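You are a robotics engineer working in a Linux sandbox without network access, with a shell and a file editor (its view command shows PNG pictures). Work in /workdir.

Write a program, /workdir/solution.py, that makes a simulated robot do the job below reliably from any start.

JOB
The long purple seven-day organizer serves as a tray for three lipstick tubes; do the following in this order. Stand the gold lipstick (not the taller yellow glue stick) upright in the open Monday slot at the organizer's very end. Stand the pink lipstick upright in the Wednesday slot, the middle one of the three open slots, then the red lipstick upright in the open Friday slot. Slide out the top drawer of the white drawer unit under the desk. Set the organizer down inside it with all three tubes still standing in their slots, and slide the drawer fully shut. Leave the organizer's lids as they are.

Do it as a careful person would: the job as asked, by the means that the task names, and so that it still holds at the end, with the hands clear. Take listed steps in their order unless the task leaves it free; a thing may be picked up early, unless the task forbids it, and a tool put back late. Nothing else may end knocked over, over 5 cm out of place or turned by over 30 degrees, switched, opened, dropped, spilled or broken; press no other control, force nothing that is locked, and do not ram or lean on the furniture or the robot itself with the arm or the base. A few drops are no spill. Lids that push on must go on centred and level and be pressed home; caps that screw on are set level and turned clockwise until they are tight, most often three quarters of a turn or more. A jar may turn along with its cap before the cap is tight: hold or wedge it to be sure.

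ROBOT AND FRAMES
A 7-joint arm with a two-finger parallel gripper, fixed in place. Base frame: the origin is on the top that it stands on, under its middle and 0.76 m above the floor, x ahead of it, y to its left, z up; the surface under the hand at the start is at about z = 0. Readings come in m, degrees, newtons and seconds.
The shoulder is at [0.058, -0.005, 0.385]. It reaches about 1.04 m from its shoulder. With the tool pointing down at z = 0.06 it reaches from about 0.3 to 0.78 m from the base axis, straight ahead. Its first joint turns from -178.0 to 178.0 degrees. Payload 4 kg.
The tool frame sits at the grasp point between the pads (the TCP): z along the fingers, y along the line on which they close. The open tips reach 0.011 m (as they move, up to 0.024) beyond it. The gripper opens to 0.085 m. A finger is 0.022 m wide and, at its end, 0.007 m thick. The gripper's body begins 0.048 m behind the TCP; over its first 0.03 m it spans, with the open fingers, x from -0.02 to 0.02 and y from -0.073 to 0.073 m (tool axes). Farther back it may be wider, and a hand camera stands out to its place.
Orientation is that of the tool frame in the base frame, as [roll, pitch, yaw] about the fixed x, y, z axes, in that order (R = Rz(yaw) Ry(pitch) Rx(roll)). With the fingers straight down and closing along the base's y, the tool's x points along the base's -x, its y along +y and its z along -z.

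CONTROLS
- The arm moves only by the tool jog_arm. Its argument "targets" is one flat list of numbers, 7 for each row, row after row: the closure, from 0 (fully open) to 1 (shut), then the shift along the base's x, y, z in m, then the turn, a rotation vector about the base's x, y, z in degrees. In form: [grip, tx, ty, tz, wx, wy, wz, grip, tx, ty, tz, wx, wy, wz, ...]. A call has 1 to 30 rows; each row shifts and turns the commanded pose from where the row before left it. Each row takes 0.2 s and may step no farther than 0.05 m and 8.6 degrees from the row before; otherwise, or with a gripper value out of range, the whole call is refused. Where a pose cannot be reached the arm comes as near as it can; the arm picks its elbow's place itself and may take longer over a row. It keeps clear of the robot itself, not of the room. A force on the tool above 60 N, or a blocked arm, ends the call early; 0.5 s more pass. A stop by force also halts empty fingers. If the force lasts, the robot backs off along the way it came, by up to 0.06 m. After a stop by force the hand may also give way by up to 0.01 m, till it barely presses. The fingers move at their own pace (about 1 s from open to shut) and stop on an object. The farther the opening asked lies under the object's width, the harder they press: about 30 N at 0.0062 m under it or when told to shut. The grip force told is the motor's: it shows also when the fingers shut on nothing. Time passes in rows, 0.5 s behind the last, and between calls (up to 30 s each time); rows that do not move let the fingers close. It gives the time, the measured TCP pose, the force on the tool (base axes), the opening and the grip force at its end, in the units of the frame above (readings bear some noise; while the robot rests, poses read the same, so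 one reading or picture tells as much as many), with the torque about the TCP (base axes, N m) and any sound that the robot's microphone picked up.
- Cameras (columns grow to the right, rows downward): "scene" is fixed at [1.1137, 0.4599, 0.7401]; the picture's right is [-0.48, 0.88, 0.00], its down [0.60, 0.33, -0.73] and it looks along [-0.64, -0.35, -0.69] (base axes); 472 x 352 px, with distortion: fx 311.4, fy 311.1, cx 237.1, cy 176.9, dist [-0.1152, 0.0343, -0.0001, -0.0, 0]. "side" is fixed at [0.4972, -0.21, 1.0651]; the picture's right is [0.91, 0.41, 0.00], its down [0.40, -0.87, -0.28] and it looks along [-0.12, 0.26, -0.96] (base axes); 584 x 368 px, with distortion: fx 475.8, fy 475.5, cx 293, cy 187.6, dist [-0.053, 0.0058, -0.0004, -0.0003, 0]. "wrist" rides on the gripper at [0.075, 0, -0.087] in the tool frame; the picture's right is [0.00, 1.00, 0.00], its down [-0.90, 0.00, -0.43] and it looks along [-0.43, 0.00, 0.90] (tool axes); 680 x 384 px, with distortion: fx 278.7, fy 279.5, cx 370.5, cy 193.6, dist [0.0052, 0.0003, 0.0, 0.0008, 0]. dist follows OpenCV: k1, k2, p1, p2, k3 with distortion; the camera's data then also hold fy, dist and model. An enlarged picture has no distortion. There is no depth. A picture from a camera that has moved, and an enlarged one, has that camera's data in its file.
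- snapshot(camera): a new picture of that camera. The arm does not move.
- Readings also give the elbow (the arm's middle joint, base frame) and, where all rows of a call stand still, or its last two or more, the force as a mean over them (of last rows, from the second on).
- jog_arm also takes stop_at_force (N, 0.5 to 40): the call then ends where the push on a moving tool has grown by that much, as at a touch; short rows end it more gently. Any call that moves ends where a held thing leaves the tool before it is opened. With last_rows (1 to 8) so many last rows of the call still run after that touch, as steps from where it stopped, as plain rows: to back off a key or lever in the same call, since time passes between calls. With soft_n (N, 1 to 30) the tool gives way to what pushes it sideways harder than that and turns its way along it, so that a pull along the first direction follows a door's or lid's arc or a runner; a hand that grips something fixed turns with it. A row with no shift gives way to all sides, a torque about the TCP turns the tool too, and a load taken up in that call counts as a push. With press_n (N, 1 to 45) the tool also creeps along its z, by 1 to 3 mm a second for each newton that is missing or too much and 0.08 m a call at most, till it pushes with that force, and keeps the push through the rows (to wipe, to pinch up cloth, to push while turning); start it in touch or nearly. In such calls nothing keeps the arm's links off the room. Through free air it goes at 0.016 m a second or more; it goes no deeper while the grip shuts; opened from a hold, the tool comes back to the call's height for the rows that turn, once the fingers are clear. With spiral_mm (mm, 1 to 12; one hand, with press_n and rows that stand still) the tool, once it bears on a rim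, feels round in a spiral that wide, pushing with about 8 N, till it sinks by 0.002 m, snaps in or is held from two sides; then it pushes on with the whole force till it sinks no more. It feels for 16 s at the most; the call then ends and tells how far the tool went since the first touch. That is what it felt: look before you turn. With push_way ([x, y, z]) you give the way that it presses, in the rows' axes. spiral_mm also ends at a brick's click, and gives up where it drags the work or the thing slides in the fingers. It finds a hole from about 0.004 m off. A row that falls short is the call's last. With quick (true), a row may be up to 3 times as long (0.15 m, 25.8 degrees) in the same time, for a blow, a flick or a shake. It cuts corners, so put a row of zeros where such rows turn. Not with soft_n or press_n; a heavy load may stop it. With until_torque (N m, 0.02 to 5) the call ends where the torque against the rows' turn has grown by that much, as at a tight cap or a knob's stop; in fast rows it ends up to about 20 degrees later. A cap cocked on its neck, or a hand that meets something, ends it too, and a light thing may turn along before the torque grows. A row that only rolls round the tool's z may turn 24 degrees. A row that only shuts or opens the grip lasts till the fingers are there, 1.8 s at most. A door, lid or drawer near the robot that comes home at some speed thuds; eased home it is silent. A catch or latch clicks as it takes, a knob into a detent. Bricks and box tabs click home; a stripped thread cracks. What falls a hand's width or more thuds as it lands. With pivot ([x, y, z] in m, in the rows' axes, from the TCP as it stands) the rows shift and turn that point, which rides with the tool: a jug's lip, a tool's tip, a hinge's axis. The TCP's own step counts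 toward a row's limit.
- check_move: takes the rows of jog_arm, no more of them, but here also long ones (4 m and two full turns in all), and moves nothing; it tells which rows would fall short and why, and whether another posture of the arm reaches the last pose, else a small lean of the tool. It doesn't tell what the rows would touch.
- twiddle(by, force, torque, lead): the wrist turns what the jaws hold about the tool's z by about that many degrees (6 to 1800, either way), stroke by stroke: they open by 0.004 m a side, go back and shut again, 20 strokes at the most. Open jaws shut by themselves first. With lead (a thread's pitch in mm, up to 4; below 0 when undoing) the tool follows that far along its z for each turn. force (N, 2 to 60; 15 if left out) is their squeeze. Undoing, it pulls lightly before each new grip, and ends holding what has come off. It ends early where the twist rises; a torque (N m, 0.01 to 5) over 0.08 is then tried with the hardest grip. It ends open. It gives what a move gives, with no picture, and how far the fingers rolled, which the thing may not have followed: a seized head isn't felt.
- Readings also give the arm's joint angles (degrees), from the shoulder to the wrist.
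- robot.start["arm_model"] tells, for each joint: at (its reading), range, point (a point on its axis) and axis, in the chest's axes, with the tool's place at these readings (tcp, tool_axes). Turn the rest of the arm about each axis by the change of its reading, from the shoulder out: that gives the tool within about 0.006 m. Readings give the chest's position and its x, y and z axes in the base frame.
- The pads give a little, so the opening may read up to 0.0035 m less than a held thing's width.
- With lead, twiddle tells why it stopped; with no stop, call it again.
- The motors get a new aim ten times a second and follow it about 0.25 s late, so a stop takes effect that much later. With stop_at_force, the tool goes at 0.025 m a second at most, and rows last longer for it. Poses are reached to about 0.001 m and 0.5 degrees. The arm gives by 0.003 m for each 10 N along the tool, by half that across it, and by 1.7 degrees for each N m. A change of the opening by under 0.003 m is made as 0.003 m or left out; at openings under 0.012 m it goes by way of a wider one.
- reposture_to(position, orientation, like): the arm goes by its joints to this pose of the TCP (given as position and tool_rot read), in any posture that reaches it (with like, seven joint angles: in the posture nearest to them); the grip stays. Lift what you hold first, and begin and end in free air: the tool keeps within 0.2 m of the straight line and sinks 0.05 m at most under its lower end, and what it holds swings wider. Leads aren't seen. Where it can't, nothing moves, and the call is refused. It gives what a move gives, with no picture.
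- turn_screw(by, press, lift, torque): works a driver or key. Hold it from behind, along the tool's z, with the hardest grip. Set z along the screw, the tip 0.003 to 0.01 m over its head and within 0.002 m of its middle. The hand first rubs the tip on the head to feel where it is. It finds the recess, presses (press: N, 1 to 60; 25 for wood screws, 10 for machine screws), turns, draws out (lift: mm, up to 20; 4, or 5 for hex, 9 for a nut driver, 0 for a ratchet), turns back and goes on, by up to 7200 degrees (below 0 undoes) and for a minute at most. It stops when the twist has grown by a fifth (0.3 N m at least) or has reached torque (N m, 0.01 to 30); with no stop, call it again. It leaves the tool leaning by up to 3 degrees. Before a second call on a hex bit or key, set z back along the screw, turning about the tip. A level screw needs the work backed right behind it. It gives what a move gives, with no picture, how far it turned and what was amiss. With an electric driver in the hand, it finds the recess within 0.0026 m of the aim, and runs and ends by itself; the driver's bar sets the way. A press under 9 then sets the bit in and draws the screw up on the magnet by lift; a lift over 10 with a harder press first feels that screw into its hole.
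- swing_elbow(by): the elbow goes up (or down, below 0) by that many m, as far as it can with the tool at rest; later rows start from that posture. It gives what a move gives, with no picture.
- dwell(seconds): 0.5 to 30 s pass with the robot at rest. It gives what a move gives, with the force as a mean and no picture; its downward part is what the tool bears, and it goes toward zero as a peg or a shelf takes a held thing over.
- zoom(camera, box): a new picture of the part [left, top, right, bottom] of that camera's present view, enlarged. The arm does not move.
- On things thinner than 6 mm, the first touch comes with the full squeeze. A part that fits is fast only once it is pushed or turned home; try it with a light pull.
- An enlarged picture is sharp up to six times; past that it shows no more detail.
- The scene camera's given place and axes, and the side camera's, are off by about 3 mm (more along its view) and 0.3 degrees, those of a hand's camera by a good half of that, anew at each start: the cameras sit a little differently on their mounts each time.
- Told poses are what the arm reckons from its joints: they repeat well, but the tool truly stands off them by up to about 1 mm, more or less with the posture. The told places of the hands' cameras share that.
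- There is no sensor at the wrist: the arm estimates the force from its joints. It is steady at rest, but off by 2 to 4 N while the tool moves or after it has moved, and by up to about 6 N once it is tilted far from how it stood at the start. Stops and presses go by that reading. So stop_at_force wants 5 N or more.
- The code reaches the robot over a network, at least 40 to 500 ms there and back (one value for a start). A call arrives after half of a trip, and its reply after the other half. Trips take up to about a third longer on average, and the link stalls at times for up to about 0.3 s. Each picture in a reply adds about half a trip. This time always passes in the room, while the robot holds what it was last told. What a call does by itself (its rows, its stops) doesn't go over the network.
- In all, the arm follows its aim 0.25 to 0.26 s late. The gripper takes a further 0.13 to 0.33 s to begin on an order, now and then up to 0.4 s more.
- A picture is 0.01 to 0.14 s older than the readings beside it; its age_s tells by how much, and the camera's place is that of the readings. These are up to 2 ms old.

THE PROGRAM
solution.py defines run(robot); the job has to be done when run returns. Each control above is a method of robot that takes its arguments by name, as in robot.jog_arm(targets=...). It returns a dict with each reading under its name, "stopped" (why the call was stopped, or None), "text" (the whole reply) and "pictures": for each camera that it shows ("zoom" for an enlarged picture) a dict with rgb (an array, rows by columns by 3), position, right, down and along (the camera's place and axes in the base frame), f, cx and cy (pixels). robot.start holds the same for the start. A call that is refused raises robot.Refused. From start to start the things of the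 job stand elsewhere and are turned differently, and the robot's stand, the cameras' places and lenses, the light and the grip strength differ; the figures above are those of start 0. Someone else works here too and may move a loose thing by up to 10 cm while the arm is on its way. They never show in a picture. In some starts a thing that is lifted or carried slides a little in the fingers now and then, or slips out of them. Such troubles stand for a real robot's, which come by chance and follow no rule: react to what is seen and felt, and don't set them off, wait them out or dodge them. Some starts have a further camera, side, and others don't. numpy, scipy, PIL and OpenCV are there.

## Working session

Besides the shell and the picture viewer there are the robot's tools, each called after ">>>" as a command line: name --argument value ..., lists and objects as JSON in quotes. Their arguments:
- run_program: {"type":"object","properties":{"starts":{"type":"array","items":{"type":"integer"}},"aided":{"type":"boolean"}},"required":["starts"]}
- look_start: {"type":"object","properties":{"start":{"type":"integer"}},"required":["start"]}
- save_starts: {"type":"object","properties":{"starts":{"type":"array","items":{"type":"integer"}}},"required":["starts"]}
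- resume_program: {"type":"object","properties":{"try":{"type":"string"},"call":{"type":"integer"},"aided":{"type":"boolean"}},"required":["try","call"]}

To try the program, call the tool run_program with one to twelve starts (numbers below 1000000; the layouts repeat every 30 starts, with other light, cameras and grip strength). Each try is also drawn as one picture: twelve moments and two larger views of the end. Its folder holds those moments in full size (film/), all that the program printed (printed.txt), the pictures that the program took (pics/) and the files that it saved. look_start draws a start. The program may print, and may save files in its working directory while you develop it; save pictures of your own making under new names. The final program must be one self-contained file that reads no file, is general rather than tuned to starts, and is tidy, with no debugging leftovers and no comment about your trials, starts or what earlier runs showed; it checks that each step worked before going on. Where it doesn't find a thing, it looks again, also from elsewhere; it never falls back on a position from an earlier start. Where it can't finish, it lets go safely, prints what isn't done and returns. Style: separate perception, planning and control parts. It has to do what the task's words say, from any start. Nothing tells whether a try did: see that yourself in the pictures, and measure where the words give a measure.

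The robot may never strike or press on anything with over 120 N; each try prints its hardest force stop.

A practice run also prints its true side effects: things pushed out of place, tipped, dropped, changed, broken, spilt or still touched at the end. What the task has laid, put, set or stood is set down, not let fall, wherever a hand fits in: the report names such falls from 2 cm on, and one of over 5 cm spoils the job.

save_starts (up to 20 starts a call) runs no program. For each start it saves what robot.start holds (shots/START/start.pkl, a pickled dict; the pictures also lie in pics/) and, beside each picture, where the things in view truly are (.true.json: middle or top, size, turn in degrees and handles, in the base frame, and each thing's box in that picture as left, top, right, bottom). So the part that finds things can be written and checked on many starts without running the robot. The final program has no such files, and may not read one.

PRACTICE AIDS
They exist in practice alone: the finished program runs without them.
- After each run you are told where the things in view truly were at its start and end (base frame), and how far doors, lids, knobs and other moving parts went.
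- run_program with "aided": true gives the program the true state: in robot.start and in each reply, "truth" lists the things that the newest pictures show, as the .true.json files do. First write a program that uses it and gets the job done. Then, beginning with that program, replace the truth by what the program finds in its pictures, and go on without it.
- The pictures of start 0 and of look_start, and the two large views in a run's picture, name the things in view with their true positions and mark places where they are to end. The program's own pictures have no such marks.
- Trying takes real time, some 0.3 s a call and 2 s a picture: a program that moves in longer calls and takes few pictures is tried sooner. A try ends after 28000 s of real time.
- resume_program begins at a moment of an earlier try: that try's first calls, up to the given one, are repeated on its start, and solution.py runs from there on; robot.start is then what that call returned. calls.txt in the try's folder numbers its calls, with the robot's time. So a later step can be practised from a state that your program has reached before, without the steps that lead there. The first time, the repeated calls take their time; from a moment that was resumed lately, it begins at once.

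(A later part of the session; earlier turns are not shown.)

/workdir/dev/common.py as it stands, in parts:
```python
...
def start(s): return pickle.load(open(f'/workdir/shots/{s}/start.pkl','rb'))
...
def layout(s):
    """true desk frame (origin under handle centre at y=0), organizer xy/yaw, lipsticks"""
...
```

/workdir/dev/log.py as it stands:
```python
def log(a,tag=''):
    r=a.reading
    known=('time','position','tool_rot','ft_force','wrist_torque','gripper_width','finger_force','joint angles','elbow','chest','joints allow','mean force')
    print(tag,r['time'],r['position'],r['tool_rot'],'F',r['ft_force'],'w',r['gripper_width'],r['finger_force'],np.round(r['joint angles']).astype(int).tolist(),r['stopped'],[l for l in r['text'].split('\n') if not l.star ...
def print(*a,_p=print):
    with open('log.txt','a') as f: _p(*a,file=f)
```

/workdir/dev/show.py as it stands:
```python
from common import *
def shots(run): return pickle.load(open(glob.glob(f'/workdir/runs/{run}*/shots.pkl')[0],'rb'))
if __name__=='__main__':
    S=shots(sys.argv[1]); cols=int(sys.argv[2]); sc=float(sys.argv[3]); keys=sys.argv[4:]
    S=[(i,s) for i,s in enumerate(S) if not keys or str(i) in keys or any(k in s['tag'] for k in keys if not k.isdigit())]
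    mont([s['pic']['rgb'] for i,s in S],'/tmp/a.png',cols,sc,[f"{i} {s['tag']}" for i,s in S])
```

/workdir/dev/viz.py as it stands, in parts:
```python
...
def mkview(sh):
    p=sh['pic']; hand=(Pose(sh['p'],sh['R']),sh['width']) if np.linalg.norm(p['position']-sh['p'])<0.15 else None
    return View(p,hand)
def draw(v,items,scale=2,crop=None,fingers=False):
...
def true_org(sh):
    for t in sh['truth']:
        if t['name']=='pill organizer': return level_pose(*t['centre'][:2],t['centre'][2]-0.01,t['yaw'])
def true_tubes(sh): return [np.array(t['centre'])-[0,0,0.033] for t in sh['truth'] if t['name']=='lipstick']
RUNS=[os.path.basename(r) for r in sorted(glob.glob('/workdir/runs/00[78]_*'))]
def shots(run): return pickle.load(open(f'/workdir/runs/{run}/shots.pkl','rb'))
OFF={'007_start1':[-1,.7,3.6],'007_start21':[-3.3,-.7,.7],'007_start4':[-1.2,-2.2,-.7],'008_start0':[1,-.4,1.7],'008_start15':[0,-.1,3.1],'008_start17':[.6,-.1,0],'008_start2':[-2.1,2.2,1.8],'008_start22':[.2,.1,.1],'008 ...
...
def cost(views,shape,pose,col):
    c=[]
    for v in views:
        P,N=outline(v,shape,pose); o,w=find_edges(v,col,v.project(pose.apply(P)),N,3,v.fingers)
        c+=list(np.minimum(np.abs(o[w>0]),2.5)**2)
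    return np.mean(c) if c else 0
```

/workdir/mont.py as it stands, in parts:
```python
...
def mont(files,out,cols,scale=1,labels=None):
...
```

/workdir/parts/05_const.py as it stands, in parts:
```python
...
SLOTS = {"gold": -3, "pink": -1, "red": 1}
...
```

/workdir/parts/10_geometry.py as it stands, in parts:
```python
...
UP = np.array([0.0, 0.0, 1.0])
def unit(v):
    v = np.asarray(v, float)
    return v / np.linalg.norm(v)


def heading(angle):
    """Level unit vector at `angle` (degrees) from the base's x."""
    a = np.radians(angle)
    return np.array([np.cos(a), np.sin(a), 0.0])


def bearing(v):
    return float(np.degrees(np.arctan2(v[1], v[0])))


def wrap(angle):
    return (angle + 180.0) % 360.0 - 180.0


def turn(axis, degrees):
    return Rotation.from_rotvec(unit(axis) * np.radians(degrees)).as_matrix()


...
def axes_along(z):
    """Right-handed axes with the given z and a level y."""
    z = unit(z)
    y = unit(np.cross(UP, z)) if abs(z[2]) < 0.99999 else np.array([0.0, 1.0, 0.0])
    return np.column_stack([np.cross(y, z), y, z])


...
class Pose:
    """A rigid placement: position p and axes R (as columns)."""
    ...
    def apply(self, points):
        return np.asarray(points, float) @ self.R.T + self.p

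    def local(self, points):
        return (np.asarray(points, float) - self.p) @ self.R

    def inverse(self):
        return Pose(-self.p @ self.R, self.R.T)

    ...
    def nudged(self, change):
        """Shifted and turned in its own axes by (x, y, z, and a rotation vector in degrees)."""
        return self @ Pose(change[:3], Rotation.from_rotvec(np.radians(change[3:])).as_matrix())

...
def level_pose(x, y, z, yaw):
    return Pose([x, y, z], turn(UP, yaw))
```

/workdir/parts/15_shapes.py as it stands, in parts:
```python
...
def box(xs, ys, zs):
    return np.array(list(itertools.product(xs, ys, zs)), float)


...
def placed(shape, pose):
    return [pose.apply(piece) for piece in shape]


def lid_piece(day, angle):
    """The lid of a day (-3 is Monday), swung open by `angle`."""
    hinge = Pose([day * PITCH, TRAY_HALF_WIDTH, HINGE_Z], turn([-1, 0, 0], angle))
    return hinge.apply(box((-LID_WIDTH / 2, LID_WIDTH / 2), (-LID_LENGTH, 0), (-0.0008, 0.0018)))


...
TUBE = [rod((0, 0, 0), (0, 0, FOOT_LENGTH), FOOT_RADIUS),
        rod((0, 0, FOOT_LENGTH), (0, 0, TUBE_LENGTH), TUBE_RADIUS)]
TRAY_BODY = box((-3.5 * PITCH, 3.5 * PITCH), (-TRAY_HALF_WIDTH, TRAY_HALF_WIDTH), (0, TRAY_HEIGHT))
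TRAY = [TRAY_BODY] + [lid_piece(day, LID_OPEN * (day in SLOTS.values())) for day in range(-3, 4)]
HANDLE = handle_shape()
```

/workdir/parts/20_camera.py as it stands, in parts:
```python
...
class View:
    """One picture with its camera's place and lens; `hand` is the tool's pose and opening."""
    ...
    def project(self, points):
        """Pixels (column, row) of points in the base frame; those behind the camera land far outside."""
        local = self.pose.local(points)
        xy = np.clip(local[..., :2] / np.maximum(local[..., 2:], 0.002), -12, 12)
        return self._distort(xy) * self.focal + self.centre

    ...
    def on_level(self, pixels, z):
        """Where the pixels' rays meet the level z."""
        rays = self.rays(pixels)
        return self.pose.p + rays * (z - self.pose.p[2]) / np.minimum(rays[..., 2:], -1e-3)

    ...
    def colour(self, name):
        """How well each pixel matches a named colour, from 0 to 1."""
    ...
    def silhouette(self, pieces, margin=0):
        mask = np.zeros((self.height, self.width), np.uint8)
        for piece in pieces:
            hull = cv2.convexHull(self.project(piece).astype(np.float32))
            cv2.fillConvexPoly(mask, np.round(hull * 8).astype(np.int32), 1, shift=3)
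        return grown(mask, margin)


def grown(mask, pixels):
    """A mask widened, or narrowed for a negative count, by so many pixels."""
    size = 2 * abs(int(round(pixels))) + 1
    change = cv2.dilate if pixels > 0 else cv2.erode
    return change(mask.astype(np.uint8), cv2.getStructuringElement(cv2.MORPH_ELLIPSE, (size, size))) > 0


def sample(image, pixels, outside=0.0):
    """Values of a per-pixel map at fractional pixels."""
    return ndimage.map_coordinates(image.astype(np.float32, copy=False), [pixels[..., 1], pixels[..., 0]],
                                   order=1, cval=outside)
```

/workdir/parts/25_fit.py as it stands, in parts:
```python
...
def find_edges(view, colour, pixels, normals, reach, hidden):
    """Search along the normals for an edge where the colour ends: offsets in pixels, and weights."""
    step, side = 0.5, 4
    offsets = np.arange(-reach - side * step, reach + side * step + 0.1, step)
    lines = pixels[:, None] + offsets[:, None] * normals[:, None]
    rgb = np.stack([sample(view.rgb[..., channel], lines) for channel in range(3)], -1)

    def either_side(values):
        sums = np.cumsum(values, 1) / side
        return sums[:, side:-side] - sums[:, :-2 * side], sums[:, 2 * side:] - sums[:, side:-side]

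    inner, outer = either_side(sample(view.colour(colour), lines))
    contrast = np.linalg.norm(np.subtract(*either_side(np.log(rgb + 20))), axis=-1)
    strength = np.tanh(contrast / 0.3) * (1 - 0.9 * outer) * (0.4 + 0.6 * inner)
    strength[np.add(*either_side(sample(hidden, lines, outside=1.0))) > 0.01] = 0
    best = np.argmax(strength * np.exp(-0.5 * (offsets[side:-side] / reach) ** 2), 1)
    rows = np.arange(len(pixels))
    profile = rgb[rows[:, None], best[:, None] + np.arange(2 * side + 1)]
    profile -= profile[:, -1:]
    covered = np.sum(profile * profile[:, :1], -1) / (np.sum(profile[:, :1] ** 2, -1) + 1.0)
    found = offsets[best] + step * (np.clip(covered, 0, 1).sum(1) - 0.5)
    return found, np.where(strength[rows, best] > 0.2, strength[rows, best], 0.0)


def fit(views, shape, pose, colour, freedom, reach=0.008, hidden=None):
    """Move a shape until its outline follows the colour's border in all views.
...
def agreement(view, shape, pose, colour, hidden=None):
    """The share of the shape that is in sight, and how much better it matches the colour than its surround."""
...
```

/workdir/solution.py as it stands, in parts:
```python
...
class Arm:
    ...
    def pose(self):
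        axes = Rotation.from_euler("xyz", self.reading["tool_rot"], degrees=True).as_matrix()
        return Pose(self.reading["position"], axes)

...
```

```bash
cd /workdir; cat > parts/30_find.py <<'E'
# ------------------------------------------------------------------ perception: the organizer

def blobs(mask, least):
    """Pixels (column, row) of the mask's connected parts with at least so many pixels, largest first."""
    count, labels, stats, _ = cv2.connectedComponentsWithStats(mask.astype(np.uint8))
    order = sorted(range(1, count), key=lambda k: -stats[k, cv2.CC_STAT_AREA])
    return [np.argwhere(labels == k)[:, ::-1] for k in order if stats[k, cv2.CC_STAT_AREA] >= least]


def before_tray(view):
    """The pixels where a finger or a tube may hide the organizer."""
    tubes = sum(view.colour(name) for name in SLOTS) > 0.5
    return view.fingers | grown(grown(tubes, -2), 3)


def tray_overlap(view, tray, hidden):
    """Overlap, from 0 to 1, of the organizer's silhouette with the purple pixels on and around it."""
    model = view.silhouette(placed(TRAY, tray))
    around = view.silhouette([tray.apply(box((-0.19, 0.19), (-0.06, 0.08), (0, 0.03)))]) | model
    purple = view.colour("purple") > 0.5
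    return (model & purple & ~hidden).sum() / max(((model | purple) & around & ~hidden).sum(), 200)


def find_tray(view, levels, expected=None):
    """The organizer standing on one of the levels, or None."""
    hidden = before_tray(view)
    guesses = [expected] if expected else []
    purple = grown(view.colour("purple") > 0.5, -1) & ~view.fingers
    for pixels, level in itertools.product(blobs(grown(purple, 5), 300)[:2], levels):
        pixels = pixels[purple[pixels[:, 1], pixels[:, 0]]]
        points = view.on_level(pixels, level + TRAY_HEIGHT)
        middle = points.mean(0)
        axis = bearing(np.linalg.eigh(np.cov(points[:, :2].T))[1][:, 1])
        for flip in (0, 180):
            poses = [level_pose(middle[0], middle[1], level, axis + flip + skew).nudged([x, y, 0, 0, 0, 0])
                     for skew in (-12, 0, 12) for x in np.arange(-0.06, 0.061, 0.015) for y in (-0.016, -0.004)]
            guesses.append(max(poses, key=lambda pose: tray_overlap(view, pose, hidden)))
    poses = [fit([view], TRAY, guess, "purple", (0.01, 0.01, 0.003, 0, 0, 6), reach=0.012) for guess in guesses]
    scores = [tray_overlap(view, pose, hidden) for pose in poses]
    if max(scores, default=0.0) < 0.75:
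        return None
    best = fit([view], TRAY, poses[int(np.argmax(scores))], "purple", (0.005, 0.005, 0.005, 0, 0, 3), reach=0.003)
    return best if agreement(view, TRAY, best, "purple")[0] > 0.45 else None


def lid_angle(views, tray, day):
    """How far the lid of a day stands open, judged by the part of it that sticks out."""
    angles = np.arange(0.0, LID_OPEN + 1, 2.5)
    scores = np.zeros(len(angles))
    others = placed([piece for k, piece in enumerate(TRAY) if k != day + 4], tray)
    for view in views:
        telling = ~view.silhouette(others) & ~before_tray(view)
        vote = np.where(telling, view.colour("purple") - 0.5, 0.0)
        scores += [vote[view.silhouette([tray.apply(lid_piece(day, angle))])].sum() for angle in angles]
    return float(angles[np.argmax(scores)])


# ------------------------------------------------------------------ perception: the tubes

def tube_pose(middle, axis):
    return Pose(middle - axis * TUBE_LENGTH / 2, axes_along(axis))


def tube_middle(tube):
    return tube.apply([0, 0, TUBE_LENGTH / 2])


def best_tube_guesses(view, colour, middles, axes, count):
    """The few of many guesses that have the colour inside their outline and not around it."""
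    rays = middles - view.pose.p
    rays /= np.linalg.norm(rays, axis=1, keepdims=True)
    side = np.cross(axes, rays) + 1e-9
    side /= np.linalg.norm(side, axis=1, keepdims=True)
    past_end = np.cross(rays, side) * (np.abs(np.sum(axes * rays, 1, keepdims=True)) + 0.6) * TUBE_RADIUS
    stations = [middles + share * TUBE_LENGTH * axes for share in np.linspace(-0.45, 0.45, 6)]
    inner = [p + k * TUBE_RADIUS * side for p in stations for k in (-0.55, 0, 0.55)]
    outer = [p + k * TUBE_RADIUS * side for p in stations for k in (-1.6, 1.6)]
    outer += [middles + k * (TUBE_LENGTH / 2 * axes + past_end) for k in (-1, 1, -1, 1)]
    match = np.where(view.fingers, 0.3, view.colour(colour))
    inside, outside = (sample(match, view.project(np.array(points)), 0.3).mean(0) for points in (inner, outer))
    scores, guesses = inside - outside, []
    while len(guesses) < count and scores.max() > 0.35:
        k = int(np.argmax(scores))
        guesses.append(tube_pose(middles[k], axes[k]))
        scores[np.linalg.norm(middles - middles[k], axis=1) < 0.02] = 0
    return guesses


def tube_guesses(view, colour, levels, tray):
    """Likely poses of a tube that stands, lies or is in a slot, each with the freedom that it has."""
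    guesses = []
    seeds = np.argwhere(grown(view.colour(colour) > 0.5, -1) & ~view.fingers)[:, ::-1]
    seeds = seeds[::len(seeds) // 1500 + 1]
    for level in levels if len(seeds) else ():
        middles = view.on_level(seeds, level + TUBE_LENGTH / 2)
        for guess in best_tube_guesses(view, colour, middles, np.tile(UP, (len(seeds), 1)), 3):
            guesses.append((guess, (0.005, 0.005, 0, 0, 0, 0)))
        middles = np.tile(view.on_level(seeds, level + TUBE_RADIUS), (12, 1))
        axes = np.repeat([heading(angle) for angle in range(0, 180, 15)], len(seeds), 0)
        for guess in best_tube_guesses(view, colour, middles, axes, 2):
            guesses.append((guess, (0, 0.008, 0.008, 10, 0, 0)))
    if tray:
        axes = [UP] + [turn(heading(way), tilt) @ UP for way in range(0, 360, 30) for tilt in (20, 35)]
        for day in SLOTS.values():
            middles = slot_floor(tray, day) + np.array(axes) * TUBE_LENGTH / 2
            for guess in best_tube_guesses(view, colour, middles, np.array(axes), 1):
                guesses.append((guess, (0.003, 0.003, 0, 8, 8, 0)))
    return guesses


def tube_score(views, tube, colour):
    """Mean agreement over the views that show enough of the tube; a single view among several counts less."""
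    found = [agreement(view, TUBE, tube, colour, view.fingers | (view.colour("purple") > 0.5)) for view in views]
    scores = [score for share, score in found if share > 0.45]
    return sum(scores) / max(len(scores), min(len(views), 1.3))


def find_tube(views, colour, levels, tray):
    """The tube of that colour, standing, lying or in a slot, or None."""
    guesses = [guess for view in views for guess in tube_guesses(view, colour, levels, tray)]
    guesses = sorted(guesses, key=lambda guess: -tube_score(views, guess[0], colour))[:6]
    poses = [fit(views, TUBE, guess, colour, freedom, reach=0.006) for guess, freedom in guesses]
    scores = [tube_score(views, pose, colour) for pose in poses]
    return poses[int(np.argmax(scores))] if max(scores, default=0.0) > 0.6 else None


def cap_first(view, tube, colour):
    """A lying tube's pose with its axis toward the cap, which is the thicker end."""
    middle, axis = tube_middle(tube), tube.R[:, 2]
    side = unit(np.cross(axis, middle - view.pose.p))
    widths = []
    for way in (1, -1):
        spine = middle + np.outer(way * np.linspace(0.012, 0.033, 20), axis)
        width = 0.0
        for edge in (side, -side):
            pixels = view.project(spine + TUBE_RADIUS * edge)
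            outward = pixels - view.project(spine)
            radius = np.linalg.norm(outward, axis=1)
            reach = float(np.round(0.15 * radius.mean() + 1))
            offsets, _ = find_edges(view, colour, pixels, outward / radius[:, None], reach, view.fingers)
            width += np.median(offsets / radius)
        widths.append(width)
    return tube_pose(middle, axis if widths[0] > widths[1] else -axis)


def held_tube(view, tool, colour, expected):
    """The tube between the fingers, which may have slid or swung since it was at `expected`, or None."""
    pads = Pose(tool.apply([0, 0, 0.008]), tool.R)
    axis, middle = expected.R[:, 2], tube_middle(expected)
    swings = [turn(tool.R[:, 1], angle) for angle in (0, -8, 8, -16, 16, -28, 28, -42, 42)]
    slides = np.arange(-0.036, 0.009, 0.004)
    middles = np.array([pads.p + swing @ (middle + slide * axis - pads.p) for swing in swings for slide in slides])
    axes = np.repeat([swing @ axis for swing in swings], len(slides), 0)
    results = []
    for guess in [expected] + best_tube_guesses(view, colour, middles, axes, 1):
        z = guess.R[:, 2]
        frame = Pose(pads.p, np.column_stack([np.cross(tool.R[:, 1], z), tool.R[:, 1], z]))
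        frame.R = Rotation.from_matrix(frame.R).as_matrix()
        inside = frame.inverse() @ guess
        tube = fit([view], placed(TUBE, inside), frame, colour, (0.002, 0.002, 0.008, 1, 6, 0), reach=0.005) @ inside
        results.append((agreement(view, TUBE, tube, colour)[1] + (0.05 if guess is expected else 0.0), tube))
    score, tube = max(results, key=lambda result: result[0])
    return tube if score > 0.4 else None


# ------------------------------------------------------------------ perception: desk, drawer and clutter

def likeness(a, b):
    """Local normalised correlation of two maps; zero where either is unknown (nan)."""
    known = np.isfinite(a + b)
    a, b = (ndimage.gaussian_filter(np.nan_to_num(m), 0.8) for m in (a, b))

    def mean(values):
        return ndimage.uniform_filter(values, 11)

    a, b = a - mean(a), b - mean(b)
    score = mean(a * b) / np.sqrt((mean(a * a) + 1e-4) * (mean(b * b) + 1e-4))
    return np.where(grown(known, -8), score, 0.0)


def find_desk_edge(views, around):
    """The desk's front edge, beyond which the views agree on the floor's level: a pose with y outward, or None."""
    steps = np.arange(-0.45, 0.45, 0.004)
    grid = np.stack(np.meshgrid(around[0] + steps, around[1] + steps, 0.0), -1)[:, :, 0]
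    shades = [np.where(view.fingers, np.nan, np.log(view.rgb.mean(2) + 10)) for view in views]

    def seen(k, points):
        return sample(shades[k], views[k].project(points), outside=np.nan)

    votes = np.zeros(grid.shape[:2])
    for a, b in itertools.permutations(range(len(views)), 2):
        eye = views[a].pose.p
        floor = eye + (grid - eye) * (1 - FLOOR_Z / eye[2])
        votes += (likeness(seen(a, grid), seen(b, floor)) > 0.6) * 1.0 - (likeness(seen(a, grid), seen(b, grid)) > 0.6)
    points, votes = grid[votes != 0], votes[votes != 0]
    best = (300.0, None)
    for angle in range(0, 360, 2) if len(votes) else ():
        out = heading(angle)
        order = np.argsort(-points @ out)
        gain = np.cumsum(votes[order] - 0.05)
        offset = points[order[np.argmax(gain)]] @ out
        if gain.max() > best[0] and offset > 0:
            best = (gain.max(), Pose(around * [1, 1, 0] + (offset - around @ out) * out, turn(UP, angle - 90)))
    return best[1]


def find_top_handle(view, edge):
    """The highest drawer handle under the desk's edge, or None."""
    brass = (view.colour("brass") > 0.5) & ~view.fingers
    found = []
    for pixels in blobs(grown(brass, 1), 120):
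        guesses = [Pose(view.on_level(pixels.mean(0), z) + 0.007 * edge.R[:, 1], edge.R)
                   for z in np.arange(-0.24, -0.07, 0.012)]
        guesses = [guess for guess in guesses if abs(edge.local(guess.p)[1]) < 0.1 and len(pixels) < 4000]
        if guesses:
            guess = max(guesses, key=lambda pose: agreement(view, HANDLE, pose, "brass")[1])
            for reach in (0.015, 0.005):
                guess = fit([view], HANDLE, guess, "brass", (0.02, 0.02, 0.02, 0, 0, 5), reach)
            share, score = agreement(view, HANDLE, guess, "brass")
            if share > 0.7 and score > 0.55 and guess.p[2] > -0.22:
                found.append(guess)
    return max(found, key=lambda pose: pose.p[2], default=None)


def find_clutter(views, around, known):
    """Points over the desk that no view sees bare wood, or one of the known pieces, through."""
    steps = np.arange(-0.45, 0.45, 0.01)
    points = np.stack(np.meshgrid(around[0] + steps, around[1] + steps, np.arange(0.006, 0.24, 0.01)), -1).reshape(-1, 3)
    for view in views:
        clear = (view.colour("wood") > 0.5) | view.silhouette(known, 3)
        points = points[sample(grown(clear, -1) & ~view.fingers, view.project(points)) < 0.5]
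    return points
E
cat >> parts/15_shapes.py <<'E'


def slot_floor(tray, day):
    return tray.apply([day * PITCH, 0, SLOT_FLOOR])
E
cd dev; cat > t6.py <<'P'
from viz import *
import time
def sview(S,cam):
    return View(S['pictures'][cam],(Pose(S['position'],Rotation.from_euler('xyz',S['tool_rot'],degrees=True).as_matrix()),S['gripper_width']) if cam=='wrist' else None)
if __name__=='__main__':
  for s in range(30):
    S=start(s); Y=layout(s); O=level_pose(*Y['org'][:2],0,Y['yaw']); out=[]
    for cam in ('wrist','scene','side'):
        v=sview(S,cam); t=time.time(); F=find_tray(v,[0.0])
        out.append(f"{cam} "+('none' if F is None else f"{(O.local(F.p)*1e3).round()} {wrap(F.yaw-O.yaw):.1f} {tray_overlap(v,F,before_tray(v)):.2f}")+f" true {tray_overlap(v,O,before_tray(v)):.2f}")
    print(s,' | '.join(out),round(time.time()-t,1))
P
python3 t6.py
```

```text
0 wrist [ 0. -2. -4.] 0.2 0.83 true 0.82 | scene [-1. -3. -5.] 0.0 0.78 true 0.77 | side [-3.  1. -5.] 0.5 0.81 true 0.79 0.4
1 wrist [ 2.  4. -4.] 0.8 0.85 true 0.84 | scene none true 0.72 | side [ 4.  0. -4.] -0.1 0.80 true 0.78 0.2
2 wrist [ 2.  3. -3.] 0.9 0.86 true 0.83 | scene [-3. -6. -4.] 0.7 0.77 true 0.74 | side [ 3.  1. -3.] 0.6 0.81 true 0.80 0.2
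3 wrist [1. 1. 2.] 0.1 0.87 true 0.83 | scene [-1. -5. -1.] -0.3 0.76 true 0.73 | side [-2. -2. -6.] -0.2 0.82 true 0.82 0.2
4 wrist [-3.  0. -6.] 0.2 0.86 true 0.80 | scene [ 4.  3. -1.] -0.3 0.81 true 0.79 | side [ 1. -1. -3.] 0.0 0.82 true 0.83 0.2
5 wrist [ 3. -1. -1.] -0.6 0.87 true 0.85 | scene [-0. -8. -3.] -0.9 0.77 true 0.73 | side [ 1.  0. -6.] -0.2 0.84 true 0.83 0.2
6 wrist [-1.  5. -2.] 1.1 0.89 true 0.88 | scene [ 8. -6. -1.] 0.4 0.79 true 0.67 | side [ 3. -0. -2.] 0.7 0.86 true 0.84 0.2
7 wrist [ 3.  3. -3.] 0.3 0.85 true 0.82 | scene [-3. -3. -3.] -0.6 0.75 true 0.76 | side [ 0. -0. -4.] -0.1 0.85 true 0.84 0.4
8 wrist [3. 7. 1.] -177.1 0.86 true 0.74 | scene [ 8. -5. -2.] 0.4 0.84 true 0.80 | side [-1.  0. -7.] 0.6 0.86 true 0.82 0.2
9 wrist [-3.  3. -3.] -0.1 0.83 true 0.80 | scene [ 1.  3. -0.] -0.2 0.79 true 0.78 | side [ 0. -4. -4.] -0.3 0.80 true 0.79 0.2
10 wrist [ 1. -1.  1.] 0.1 0.87 true 0.88 | scene [8. 1. 1.] 0.2 0.83 true 0.73 | side [-2.  4. -3.] -0.2 0.86 true 0.76 0.2
11 wrist [ 2. -1. -3.] -0.3 0.86 true 0.85 | scene [-5.  3. -4.] -0.7 0.79 true 0.76 | side [-1.  3. -4.] -0.1 0.82 true 0.81 0.2
12 wrist [ 2.  2. -0.] 0.5 0.86 true 0.84 | scene [-1.  0. -0.] 0.5 0.80 true 0.80 | side [-0. -1. -4.] -0.1 0.83 true 0.83 0.2
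13 wrist [ 5.  2. -5.] 0.5 0.85 true 0.81 | scene [-10.   2.  -5.] -0.1 0.76 true 0.75 | side [-0.  2. -5.] 0.6 0.80 true 0.80 0.2
14 wrist none true 0.00 | scene [ 5.  3. -4.] 0.1 0.78 true 0.76 | side [-5. -2. -4.] 0.4 0.84 true 0.82 0.2
15 wrist [-1. -0. -5.] -0.5 0.89 true 0.85 | scene [-3. -0. -4.] -0.5 0.80 true 0.78 | side none true 0.73 0.2
16 wrist [ 2.  3. -0.] -0.2 0.88 true 0.86 | scene [-2.  2. -2.] -0.4 0.80 true 0.76 | side [ 3. -3. -5.] -0.6 0.80 true 0.79 0.2
17 wrist [ 7.  6. -9.] 179.9 0.87 true 0.89 | scene [-6.  1. -1.] -0.2 0.77 true 0.76 | side [ 1. -2. -5.] 0.0 0.82 true 0.81 0.2
18 wrist [ 0.  5. -1.] -0.3 0.86 true 0.81 | scene [ 1. -1. -1.] -0.3 0.75 true 0.75 | side [ 0. -2. -5.] -0.3 0.84 true 0.83 0.4
19 wrist [ 4.  1. -3.] -0.1 0.83 true 0.80 | scene [-2.  8. -4.] -0.2 0.76 true 0.64 | side [-1.  2. -3.] 0.1 0.81 true 0.80 0.2
20 wrist [ 1. -4. -2.] -0.5 0.82 true 0.80 | scene [-6.  5. -1.] -0.3 0.80 true 0.75 | side [-1.  7. -4.] -0.2 0.82 true 0.75 0.2
21 wrist [-2. -1. -4.] 0.2 0.85 true 0.84 | scene [-5.  9. -1.] 0.3 0.79 true 0.65 | side [ 5. -5. -3.] 0.5 0.85 true 0.76 0.2
22 wrist [-5.  1. -3.] 0.2 0.90 true 0.86 | scene [-4.  0. -3.] 0.4 0.82 true 0.77 | side [ 3. -1. -3.] 0.3 0.85 true 0.84 0.2
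23 wrist [ 0. -0. -5.] 0.4 0.90 true 0.87 | scene [-3. -3. -2.] -0.1 0.79 true 0.77 | side [-2. -2. -8.] 0.5 0.82 true 0.78 0.2
24 wrist [-3.  3. -5.] 0.1 0.87 true 0.86 | scene [  4. -10.  -5.] 0.0 0.79 true 0.61 | side [ 3. -2. -2.] -0.1 0.81 true 0.80 0.2
25 wrist [ 1. -1. -3.] -0.3 0.86 true 0.84 | scene none true 0.70 | side [-1.  0. -5.] -0.1 0.78 true 0.77 0.2
26 wrist [ 1.  2. -2.] -0.2 0.87 true 0.86 | scene [ 1. -8. -2.] 0.0 0.77 true 0.74 | side [-3.  2. -6.] -0.3 0.86 true 0.84 0.4
27 wrist [ 0. -3. -3.] -0.8 0.80 true 0.79 | scene [-3.  5. -0.] 0.2 0.80 true 0.77 | side [-5.  1. -3.] -0.5 0.83 true 0.81 0.3
28 wrist [-4. -2. -2.] -0.0 0.88 true 0.85 | scene [ 4.  4. -4.] -0.1 0.82 true 0.80 | side [ 0. -3. -3.] 0.0 0.85 true 0.84 0.2
29 wrist [ 4. -4. -8.] 0.5 0.84 true 0.81 | scene [  7. -11.  -2.] -0.2 0.75 true 0.64 | side [-3. -3. -7.] 0.1 0.77 true 0.77 0.2
```

```bash
cd /workdir; python3 - <<'P'
s=open('parts/25_fit.py').read()
s=s.replace("profile = rgb[rows[:, None], best[:, None] + np.arange(2 * side + 1)]","profile = rgb[rows[:, None], best[:, None] + np.arange(2 * side + 1)] ** GAM")
open('parts/25_fit.py','w').write(s)
s=open('parts/30_find.py').read()
s=s.replace('''    purple = view.colour("purple") > 0.5
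    return (model''','''    purple = view.colour("purple") > 0.1
    return (model''')
open('parts/30_find.py','w').write(s)
P
echo "GAM=1.0" >> parts/05_const.py
cd dev; cat > t7.py <<'P'
import viz
from viz import *
from t6 import sview
for g in (1.0,1.6,2.2):
    viz.GAM=g; A=[];B=[];C=[]
    for s in range(30):
        S=start(s); Y=layout(s); O=level_pose(*Y['org'][:2],0,Y['yaw']); v=sview(S,'wrist')
        F=fit([v],TRAY,O,'purple',(0.01,0.01,0.01,0,0,3),0.004); A.append([F.p[2],cost([v],TRAY,F,'purple')])
    for run in OFF:
        S=shots(run); z=[]
        for i in (0,6,7):
            v=mkview(S[i]); O=true_org(S[i]); F=fit([v],TRAY,O,'purple',(0.01,0.01,0.01,0,0,3),0.004); z.append(F.p[2]*1e3)
        B.append(z)
    print(g,np.median(A,0),np.mean(B,0),np.std(B,0),np.std(np.diff(B,axis=1),0))
P
python3 t7.py
```

```text
1.0 [-0.0028  0.3581] [-1.6836 -0.7573 -0.701 ] [1.7333 1.8456 1.8008] [0.4183 0.281 ]
1.6 [-0.0028  0.3564] [-1.9421 -0.9353 -0.8336] [1.8044 1.8352 1.7812] [0.2844 0.2672]
2.2 [-0.0033  0.3633] [-2.1875 -1.0851 -0.9794] [1.8774 1.8198 1.7766] [0.3309 0.2568]
```

```bash
cd /workdir; sed -i 's/ \*\* GAM//' parts/25_fit.py; sed -i '/^GAM/d' parts/05_const.py; sed -i 's/box((-3.5 \* PITCH, 3.5 \* PITCH)/box((-TRAY_HALF_LENGTH, TRAY_HALF_LENGTH)/' parts/15_shapes.py; sed -i 's/^PITCH, TRAY_HALF_WIDTH, TRAY_HEIGHT, SLOT_FLOOR = .*/TRAY_HALF_LENGTH, TRAY_HALF_WIDTH, TRAY_HEIGHT = 0.108, 0.02, 0.02\nPITCH, SLOT_FLOOR = 0.031, 0.004/' parts/05_const.py
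cd dev; cat > t8.py <<'P'
from viz import *
from t6 import sview
import time
def desc(F,t):
    if F is None: return 'none'
    return f"{((F.p-t)*1e3).round().astype(int)} t{F.tilt:.0f}"
for run in RUNS:
    s=int(run.split('start')[1]); S=shots(run); Y=layout(s); t0=time.time()
    V=[mkview(S[0]),sview(start(s),'wrist')]; O=find_tray(V[0],[0.0]); out=[]
    for n in SLOTS:
        F=find_tube(V,n,[0.0],O); out.append(desc(F,Y['tubes'][n])+f" {tube_score(V,F,n):.2f}" if F else 'none')
    t1=time.time(); E=find_desk_edge(V,O.p)
    e='no edge' if E is None else f"edge {wrap(E.yaw-bearing(Y['along'])):.0f} {(E.p-Y['origin'])@Y['out']:.3f}"
    t2=time.time(); E0=Pose(Y['origin']+0.137*Y['out'],turn(UP,bearing(Y['along'])+4)); v=mkview(S[26]); H=find_top_handle(v,E0)
    h='no handle' if H is None else f"h {((H.p-Y['handle']-0.004*Y['out'])*1e3).round()} {wrap(H.yaw-bearing(Y['along'])):.1f} {agreement(v,HANDLE,H,'brass')[1]:.2f}"
    print(run,out,e,h,np.diff([t0,t1,t2,time.time()]).round(1))
    if s in (6,20): continue
    out=[]
    for sh in S[:26]:
        n=sh['tag'].split()[0]
        if sh['tag'].endswith(('hover','placed')):
            v=mkview(sh); t=min(true_tubes(sh),key=lambda t:np.linalg.norm((t-sh['p'])[:2])); F=find_tube([v],n,[0.0],O); out.append(desc(F,t)+(f" {tube_score([v],F,n):.2f}" if F else ''))
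    print('    ',out)
    out=[]
    for i in (35,43,44):
        sh=S[i]; v=mkview(sh); T=find_tray(v,[0,-0.206],None); O=true_org(sh)
        out.append('none' if T is None else (desc(T,O.p),round(wrap(T.yaw-O.yaw),1),lid_angle([v],T,0),[round(t['now']) for t in sh['truth'] if 'thursday' in t['name']],[(lambda F:None if F is None else round(F.tilt))(find_tube([v],n,[T.p[2]],T)) for n in SLOTS]))
    print('    ',out)
P
python3 t8.py
```

```text
007_start1 ['[2 1 0] t0 0.93', '[0 1 0] t0 0.95', '[ 1 -1  0] t0 0.89'] no edge h [ 1. -1. -4.] -0.1 0.80 [1.4 0.1 0.6]
     ['[0 1 0] t0 0.95', '[ 0 -2 -4] t1 0.76', '[0 1 0] t0 0.96', '[ 0 -2 -4] t0 0.85', '[1 1 0] t0 0.90', '[ 0 -2 -4] t0 0.99']
     [('[-1  0 -4] t0', -0.2, 0.0, [0], [None, None, 0]), ('[-1  0 -4] t0', -0.7, 0.0, [0], [None, None, 0]), ('[-1 -1 -4] t0', -0.6, 0.0, [0], [None, None, 0])]
007_start21 ['[ 1 -2  0] t0 0.73', '[ 2 -2  0] t0 0.90', '[ 2 -2  0] t0 0.65'] no edge h [ 2. -2.  0.] 0.1 0.90 [1.2 0.1 0.8]
     ['[ 1 -2  0] t0 0.95', '[-1 -4 -4] t0 0.83', '[ 1 -1  0] t0 0.99', 'none', '[ 1 -2  0] t0 0.92', '[-1 -3 -1] t0 0.97']
     [('[59 13  0] t0', 0.7, 0.0, [0], [3, 0, None]), ('[-2 -1 -1] t0', 0.3, 37.5, [0], [3, 0, 0]), 'none']
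007_start4 ['[-1 -2  0] t0 0.83', '[-1 -2  0] t0 0.92', '[-1 -2  0] t0 0.79'] no edge h [-2. -0.  2.] 0.2 0.88 [1.4 0.1 0.5]
     ['[-2 -1  0] t0 0.95', '[ 0 -3 -4] t0 0.87', '[-2 -1  0] t0 0.99', 'none', '[-2 -2  0] t0 0.93', '[-1 -1  0] t0 0.99']
     [('[-1  1  0] t0', 0.3, 0.0, [0], [0, 0, 0]), ('[-1  2  0] t0', 0.3, 37.5, [0], [2, 0, 0]), ('[-1  2  0] t0', 0.2, 35.0, [0], [0, 0, None])]
008_start0 ['[-1  0  0] t0 0.95', '[-1 -1  0] t0 0.99', '[-1  0  0] t0 0.81'] no edge h [-2. -0. -1.] 0.0 0.86 [1.4 0.1 0.5]
     ['[0 2 0] t0 0.95', '[ 0 -1 -4] t0 0.83', '[-1  2  0] t0 0.96', '[-1  0 -2] t0 0.78', '[-1  2  0] t0 0.91', '[ 0  0 -4] t0 0.98']
     [('[-1  0 -2] t0', -0.1, 0.0, [0], [None, 1, 0]), ('[-1  0 -3] t0', 0.1, 0.0, [0], [None, None, 90]), 'none']
008_start15 ['[1 2 0] t0 0.71', '[-1  0  0] t0 0.99', '[1 1 0] t0 0.68'] no edge h [-0.  1. -3.] 0.0 0.83 [1.3 0.1 0.5]
     ['[0 2 0] t0 0.93', '[ 0 -1 -4] t1 0.82', '[0 2 0] t0 0.99', 'none', '[1 2 0] t0 0.92', '[ 0  1 -4] t1 0.98']
     [('[ 1  0 -3] t0', -0.3, 37.5, [0], [4, 0, 0]), ('[ 1 -1 -3] t0', 0.1, 37.5, [0], [0, 0, 0]), ('[ 1  0 -3] t0', -0.0, 35.0, [0], [1, 0, None])]
008_start17 ['[-1  0  0] t0 0.95', '[-1  0  0] t0 0.94', '[-1 -1  0] t0 0.68'] no edge h [-1. -1. -0.] 0.2 0.90 [1.2 0.1 0.5]
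     ['[-1  0  0] t0 0.94', '[ 1 -2 -4] t0 0.84', '[-1  0  0] t0 0.98', '[-1 -1  0] t0 0.84', '[-1  0  0] t0 0.93', '[ 1 -2 -4] t0 0.98']
     [('[-1  1  0] t0', -0.4, 0.0, [0], [None, 0, 0]), ('[-1  1 -1] t0', -0.0, 0.0, [0], [None, None, 0]), ('[-1  0 -1] t0', 0.1, 0.0, [0], [None, 21, 1])]
008_start2 ['[2 0 0] t0 0.90', '[1 2 0] t0 0.88', '[ 2 -1  0] t0 0.88'] no edge h [ 3. -2. -2.] 0.2 0.84 [1.5 0.1 0.7]
     ['[ 2 -2  0] t0 0.95', '[ 2 -4 -4] t0 0.82', '[ 2 -1  0] t0 0.98', '[ 1 -2 -2] t0 0.82', '[ 2 -1  0] t0 0.92', '[ 2 -4 -4] t0 0.98']
     [('[-2 -2 -1] t0', -0.5, 0.0, [0], [None, 2, 0]), ('[-2 -2 -2] t0', -0.3, 0.0, [0], [None, 0, 0]), ('[-1 -2 -1] t0', -0.2, 0.0, [0], [None, None, 2])]
008_start20 ['[ 2 -1  0] t0 0.93', '[1 2 0] t0 0.84', '[ 2 -1  0] t0 0.88'] no edge h [ 1. -2.  0.] -0.0 0.87 [1.2 0.1 0.6]
008_start22 ['[0 3 0] t0 0.91', '[0 2 0] t0 0.97', '[1 3 0] t0 0.91'] no edge h [-0.  3.  2.] -0.2 0.93 [1.1 0.1 0.8]
     ['[1 1 0] t0 0.94', 'none', '[1 2 0] t0 0.99', '[-1  0 -4] t0 0.78', '[1 1 0] t0 0.93', '[-2  0 -4] t0 0.83']
     [('[1 1 0] t0', 0.2, 0.0, [0], [0, None, 0]), ('[1 0 0] t0', -0.3, 37.5, [0], [3, 0, 0]), ('[1 1 0] t0', -0.4, 35.0, [0], [3, 0, None])]
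008_start24 ['[-1  1  0] t0 0.85', '[-1  2  0] t0 0.98', '[-2  1  0] t0 0.93'] no edge h [-1.  2. -2.] 0.2 0.93 [1.3 0.1 0.8]
     ['[0 2 0] t0 0.94', '[-1  0 -2] t1 0.86', '[0 2 0] t0 0.96', 'none', '[0 2 0] t0 0.92', '[ 0  1 -2] t1 0.99']
     [('[ 0  0 -2] t0', 0.1, 37.5, [0], [3, 0, 0]), ('[ 1  0 -2] t0', -0.4, 37.5, [0], [4, 0, 0]), ('[ 1  1 -2] t0', -0.5, 35.0, [0], [0, 0, None])]
008_start3 ['[ 1 -2  0] t0 0.89', '[1 1 0] t0 0.85', '[ 1 -1  0] t0 0.70'] no edge h [1. 1. 4.] -0.0 0.94 [1.1 0.1 0.6]
     ['[ 1 -1  0] t0 0.93', '[ 0 -3 -4] t0 0.77', '[ 1 -1  0] t0 0.99', '[-1 -3 -4] t0 0.87', '[ 1 -1  0] t0 0.95', '[-1 -3 -4] t0 0.98']
     [('[0 1 2] t0', -0.2, 0.0, [0], [90, None, 0]), ('[0 1 4] t0', 0.7, 0.0, [0], [90, 90, 90]), ('[0 0 3] t0', 1.1, 27.5, [0], [None, 90, 90])]
008_start6 ['[1 0 0] t0 0.96', '[ 0 -1  0] t0 0.96', '[ 1 -1  0] t0 0.93'] edge 0 0.138 h [ 0. -0.  1.] 0.2 0.90 [1.3 0.1 0.5]
008_start8 ['[3 0 0] t0 0.90', '[0 0 0] t0 0.74', '[2 0 0] t0 0.88'] no edge h [-1.  1.  1.] 0.5 0.88 [1.2 0.1 0.3]
     ['[0 1 0] t0 0.94', 'none', '[-1  1  0] t0 0.99', '[-2  1 -1] t0 0.84', '[-1  1  0] t0 0.94', '[-3  1 -4] t0 0.99']
     [('[0 1 0] t0', 0.9, 0.0, [0], [5, 0, 1]), ('[-2  1 -1] t0', -0.0, 20.0, [14], [3, 1, 0]), ('[-2  1 -1] t0', -0.1, 22.5, [14], [2, 0, None])]
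```

```bash
cd /workdir/dev; cat > t9.py <<'P'
from viz import *
ims=[]
for run,i in (('007_start21',17),('007_start4',17),('008_start15',17),('008_start22',9),('008_start8',9),('008_start24',17)):
    sh=shots(run)[i]; v=mkview(sh); n=sh['tag'].split()[0]; t=min(true_tubes(sh),key=lambda t:np.linalg.norm((t-sh['p'])[:2]))
    ims.append(draw(v,[],3,(t+[0,0,.04],300,330)))
    v2=View(dict(sh['pic'],rgb=np.dstack([v.colour(n),v.colour(n),v.colour('purple')])*255)); ims.append(draw(v2,[(TUBE,Pose(t),(255,0,0))],3,(t+[0,0,.04],300,330)))
for run,i in (('007_start21',43),('008_start8',43),('008_start24',44)):
    sh=shots(run)[i]; v=mkview(sh); T=find_tray(v,[-0.206],true_org(sh))
    ims.append(draw(v,[],3,(T.p+[0,0,.02],300,330)))
    v2=View(dict(sh['pic'],rgb=np.dstack([before_tray(v),v.colour('purple')*0,v.colour('purple')])*255)); ims.append(draw(v2,[(TRAY,T,(0,255,0))],3,(T.p+[0,0,.02],300,330)))
mont(ims,'/tmp/a.png',6,1)
P
python3 t9.py
```

```text
(no output)
```

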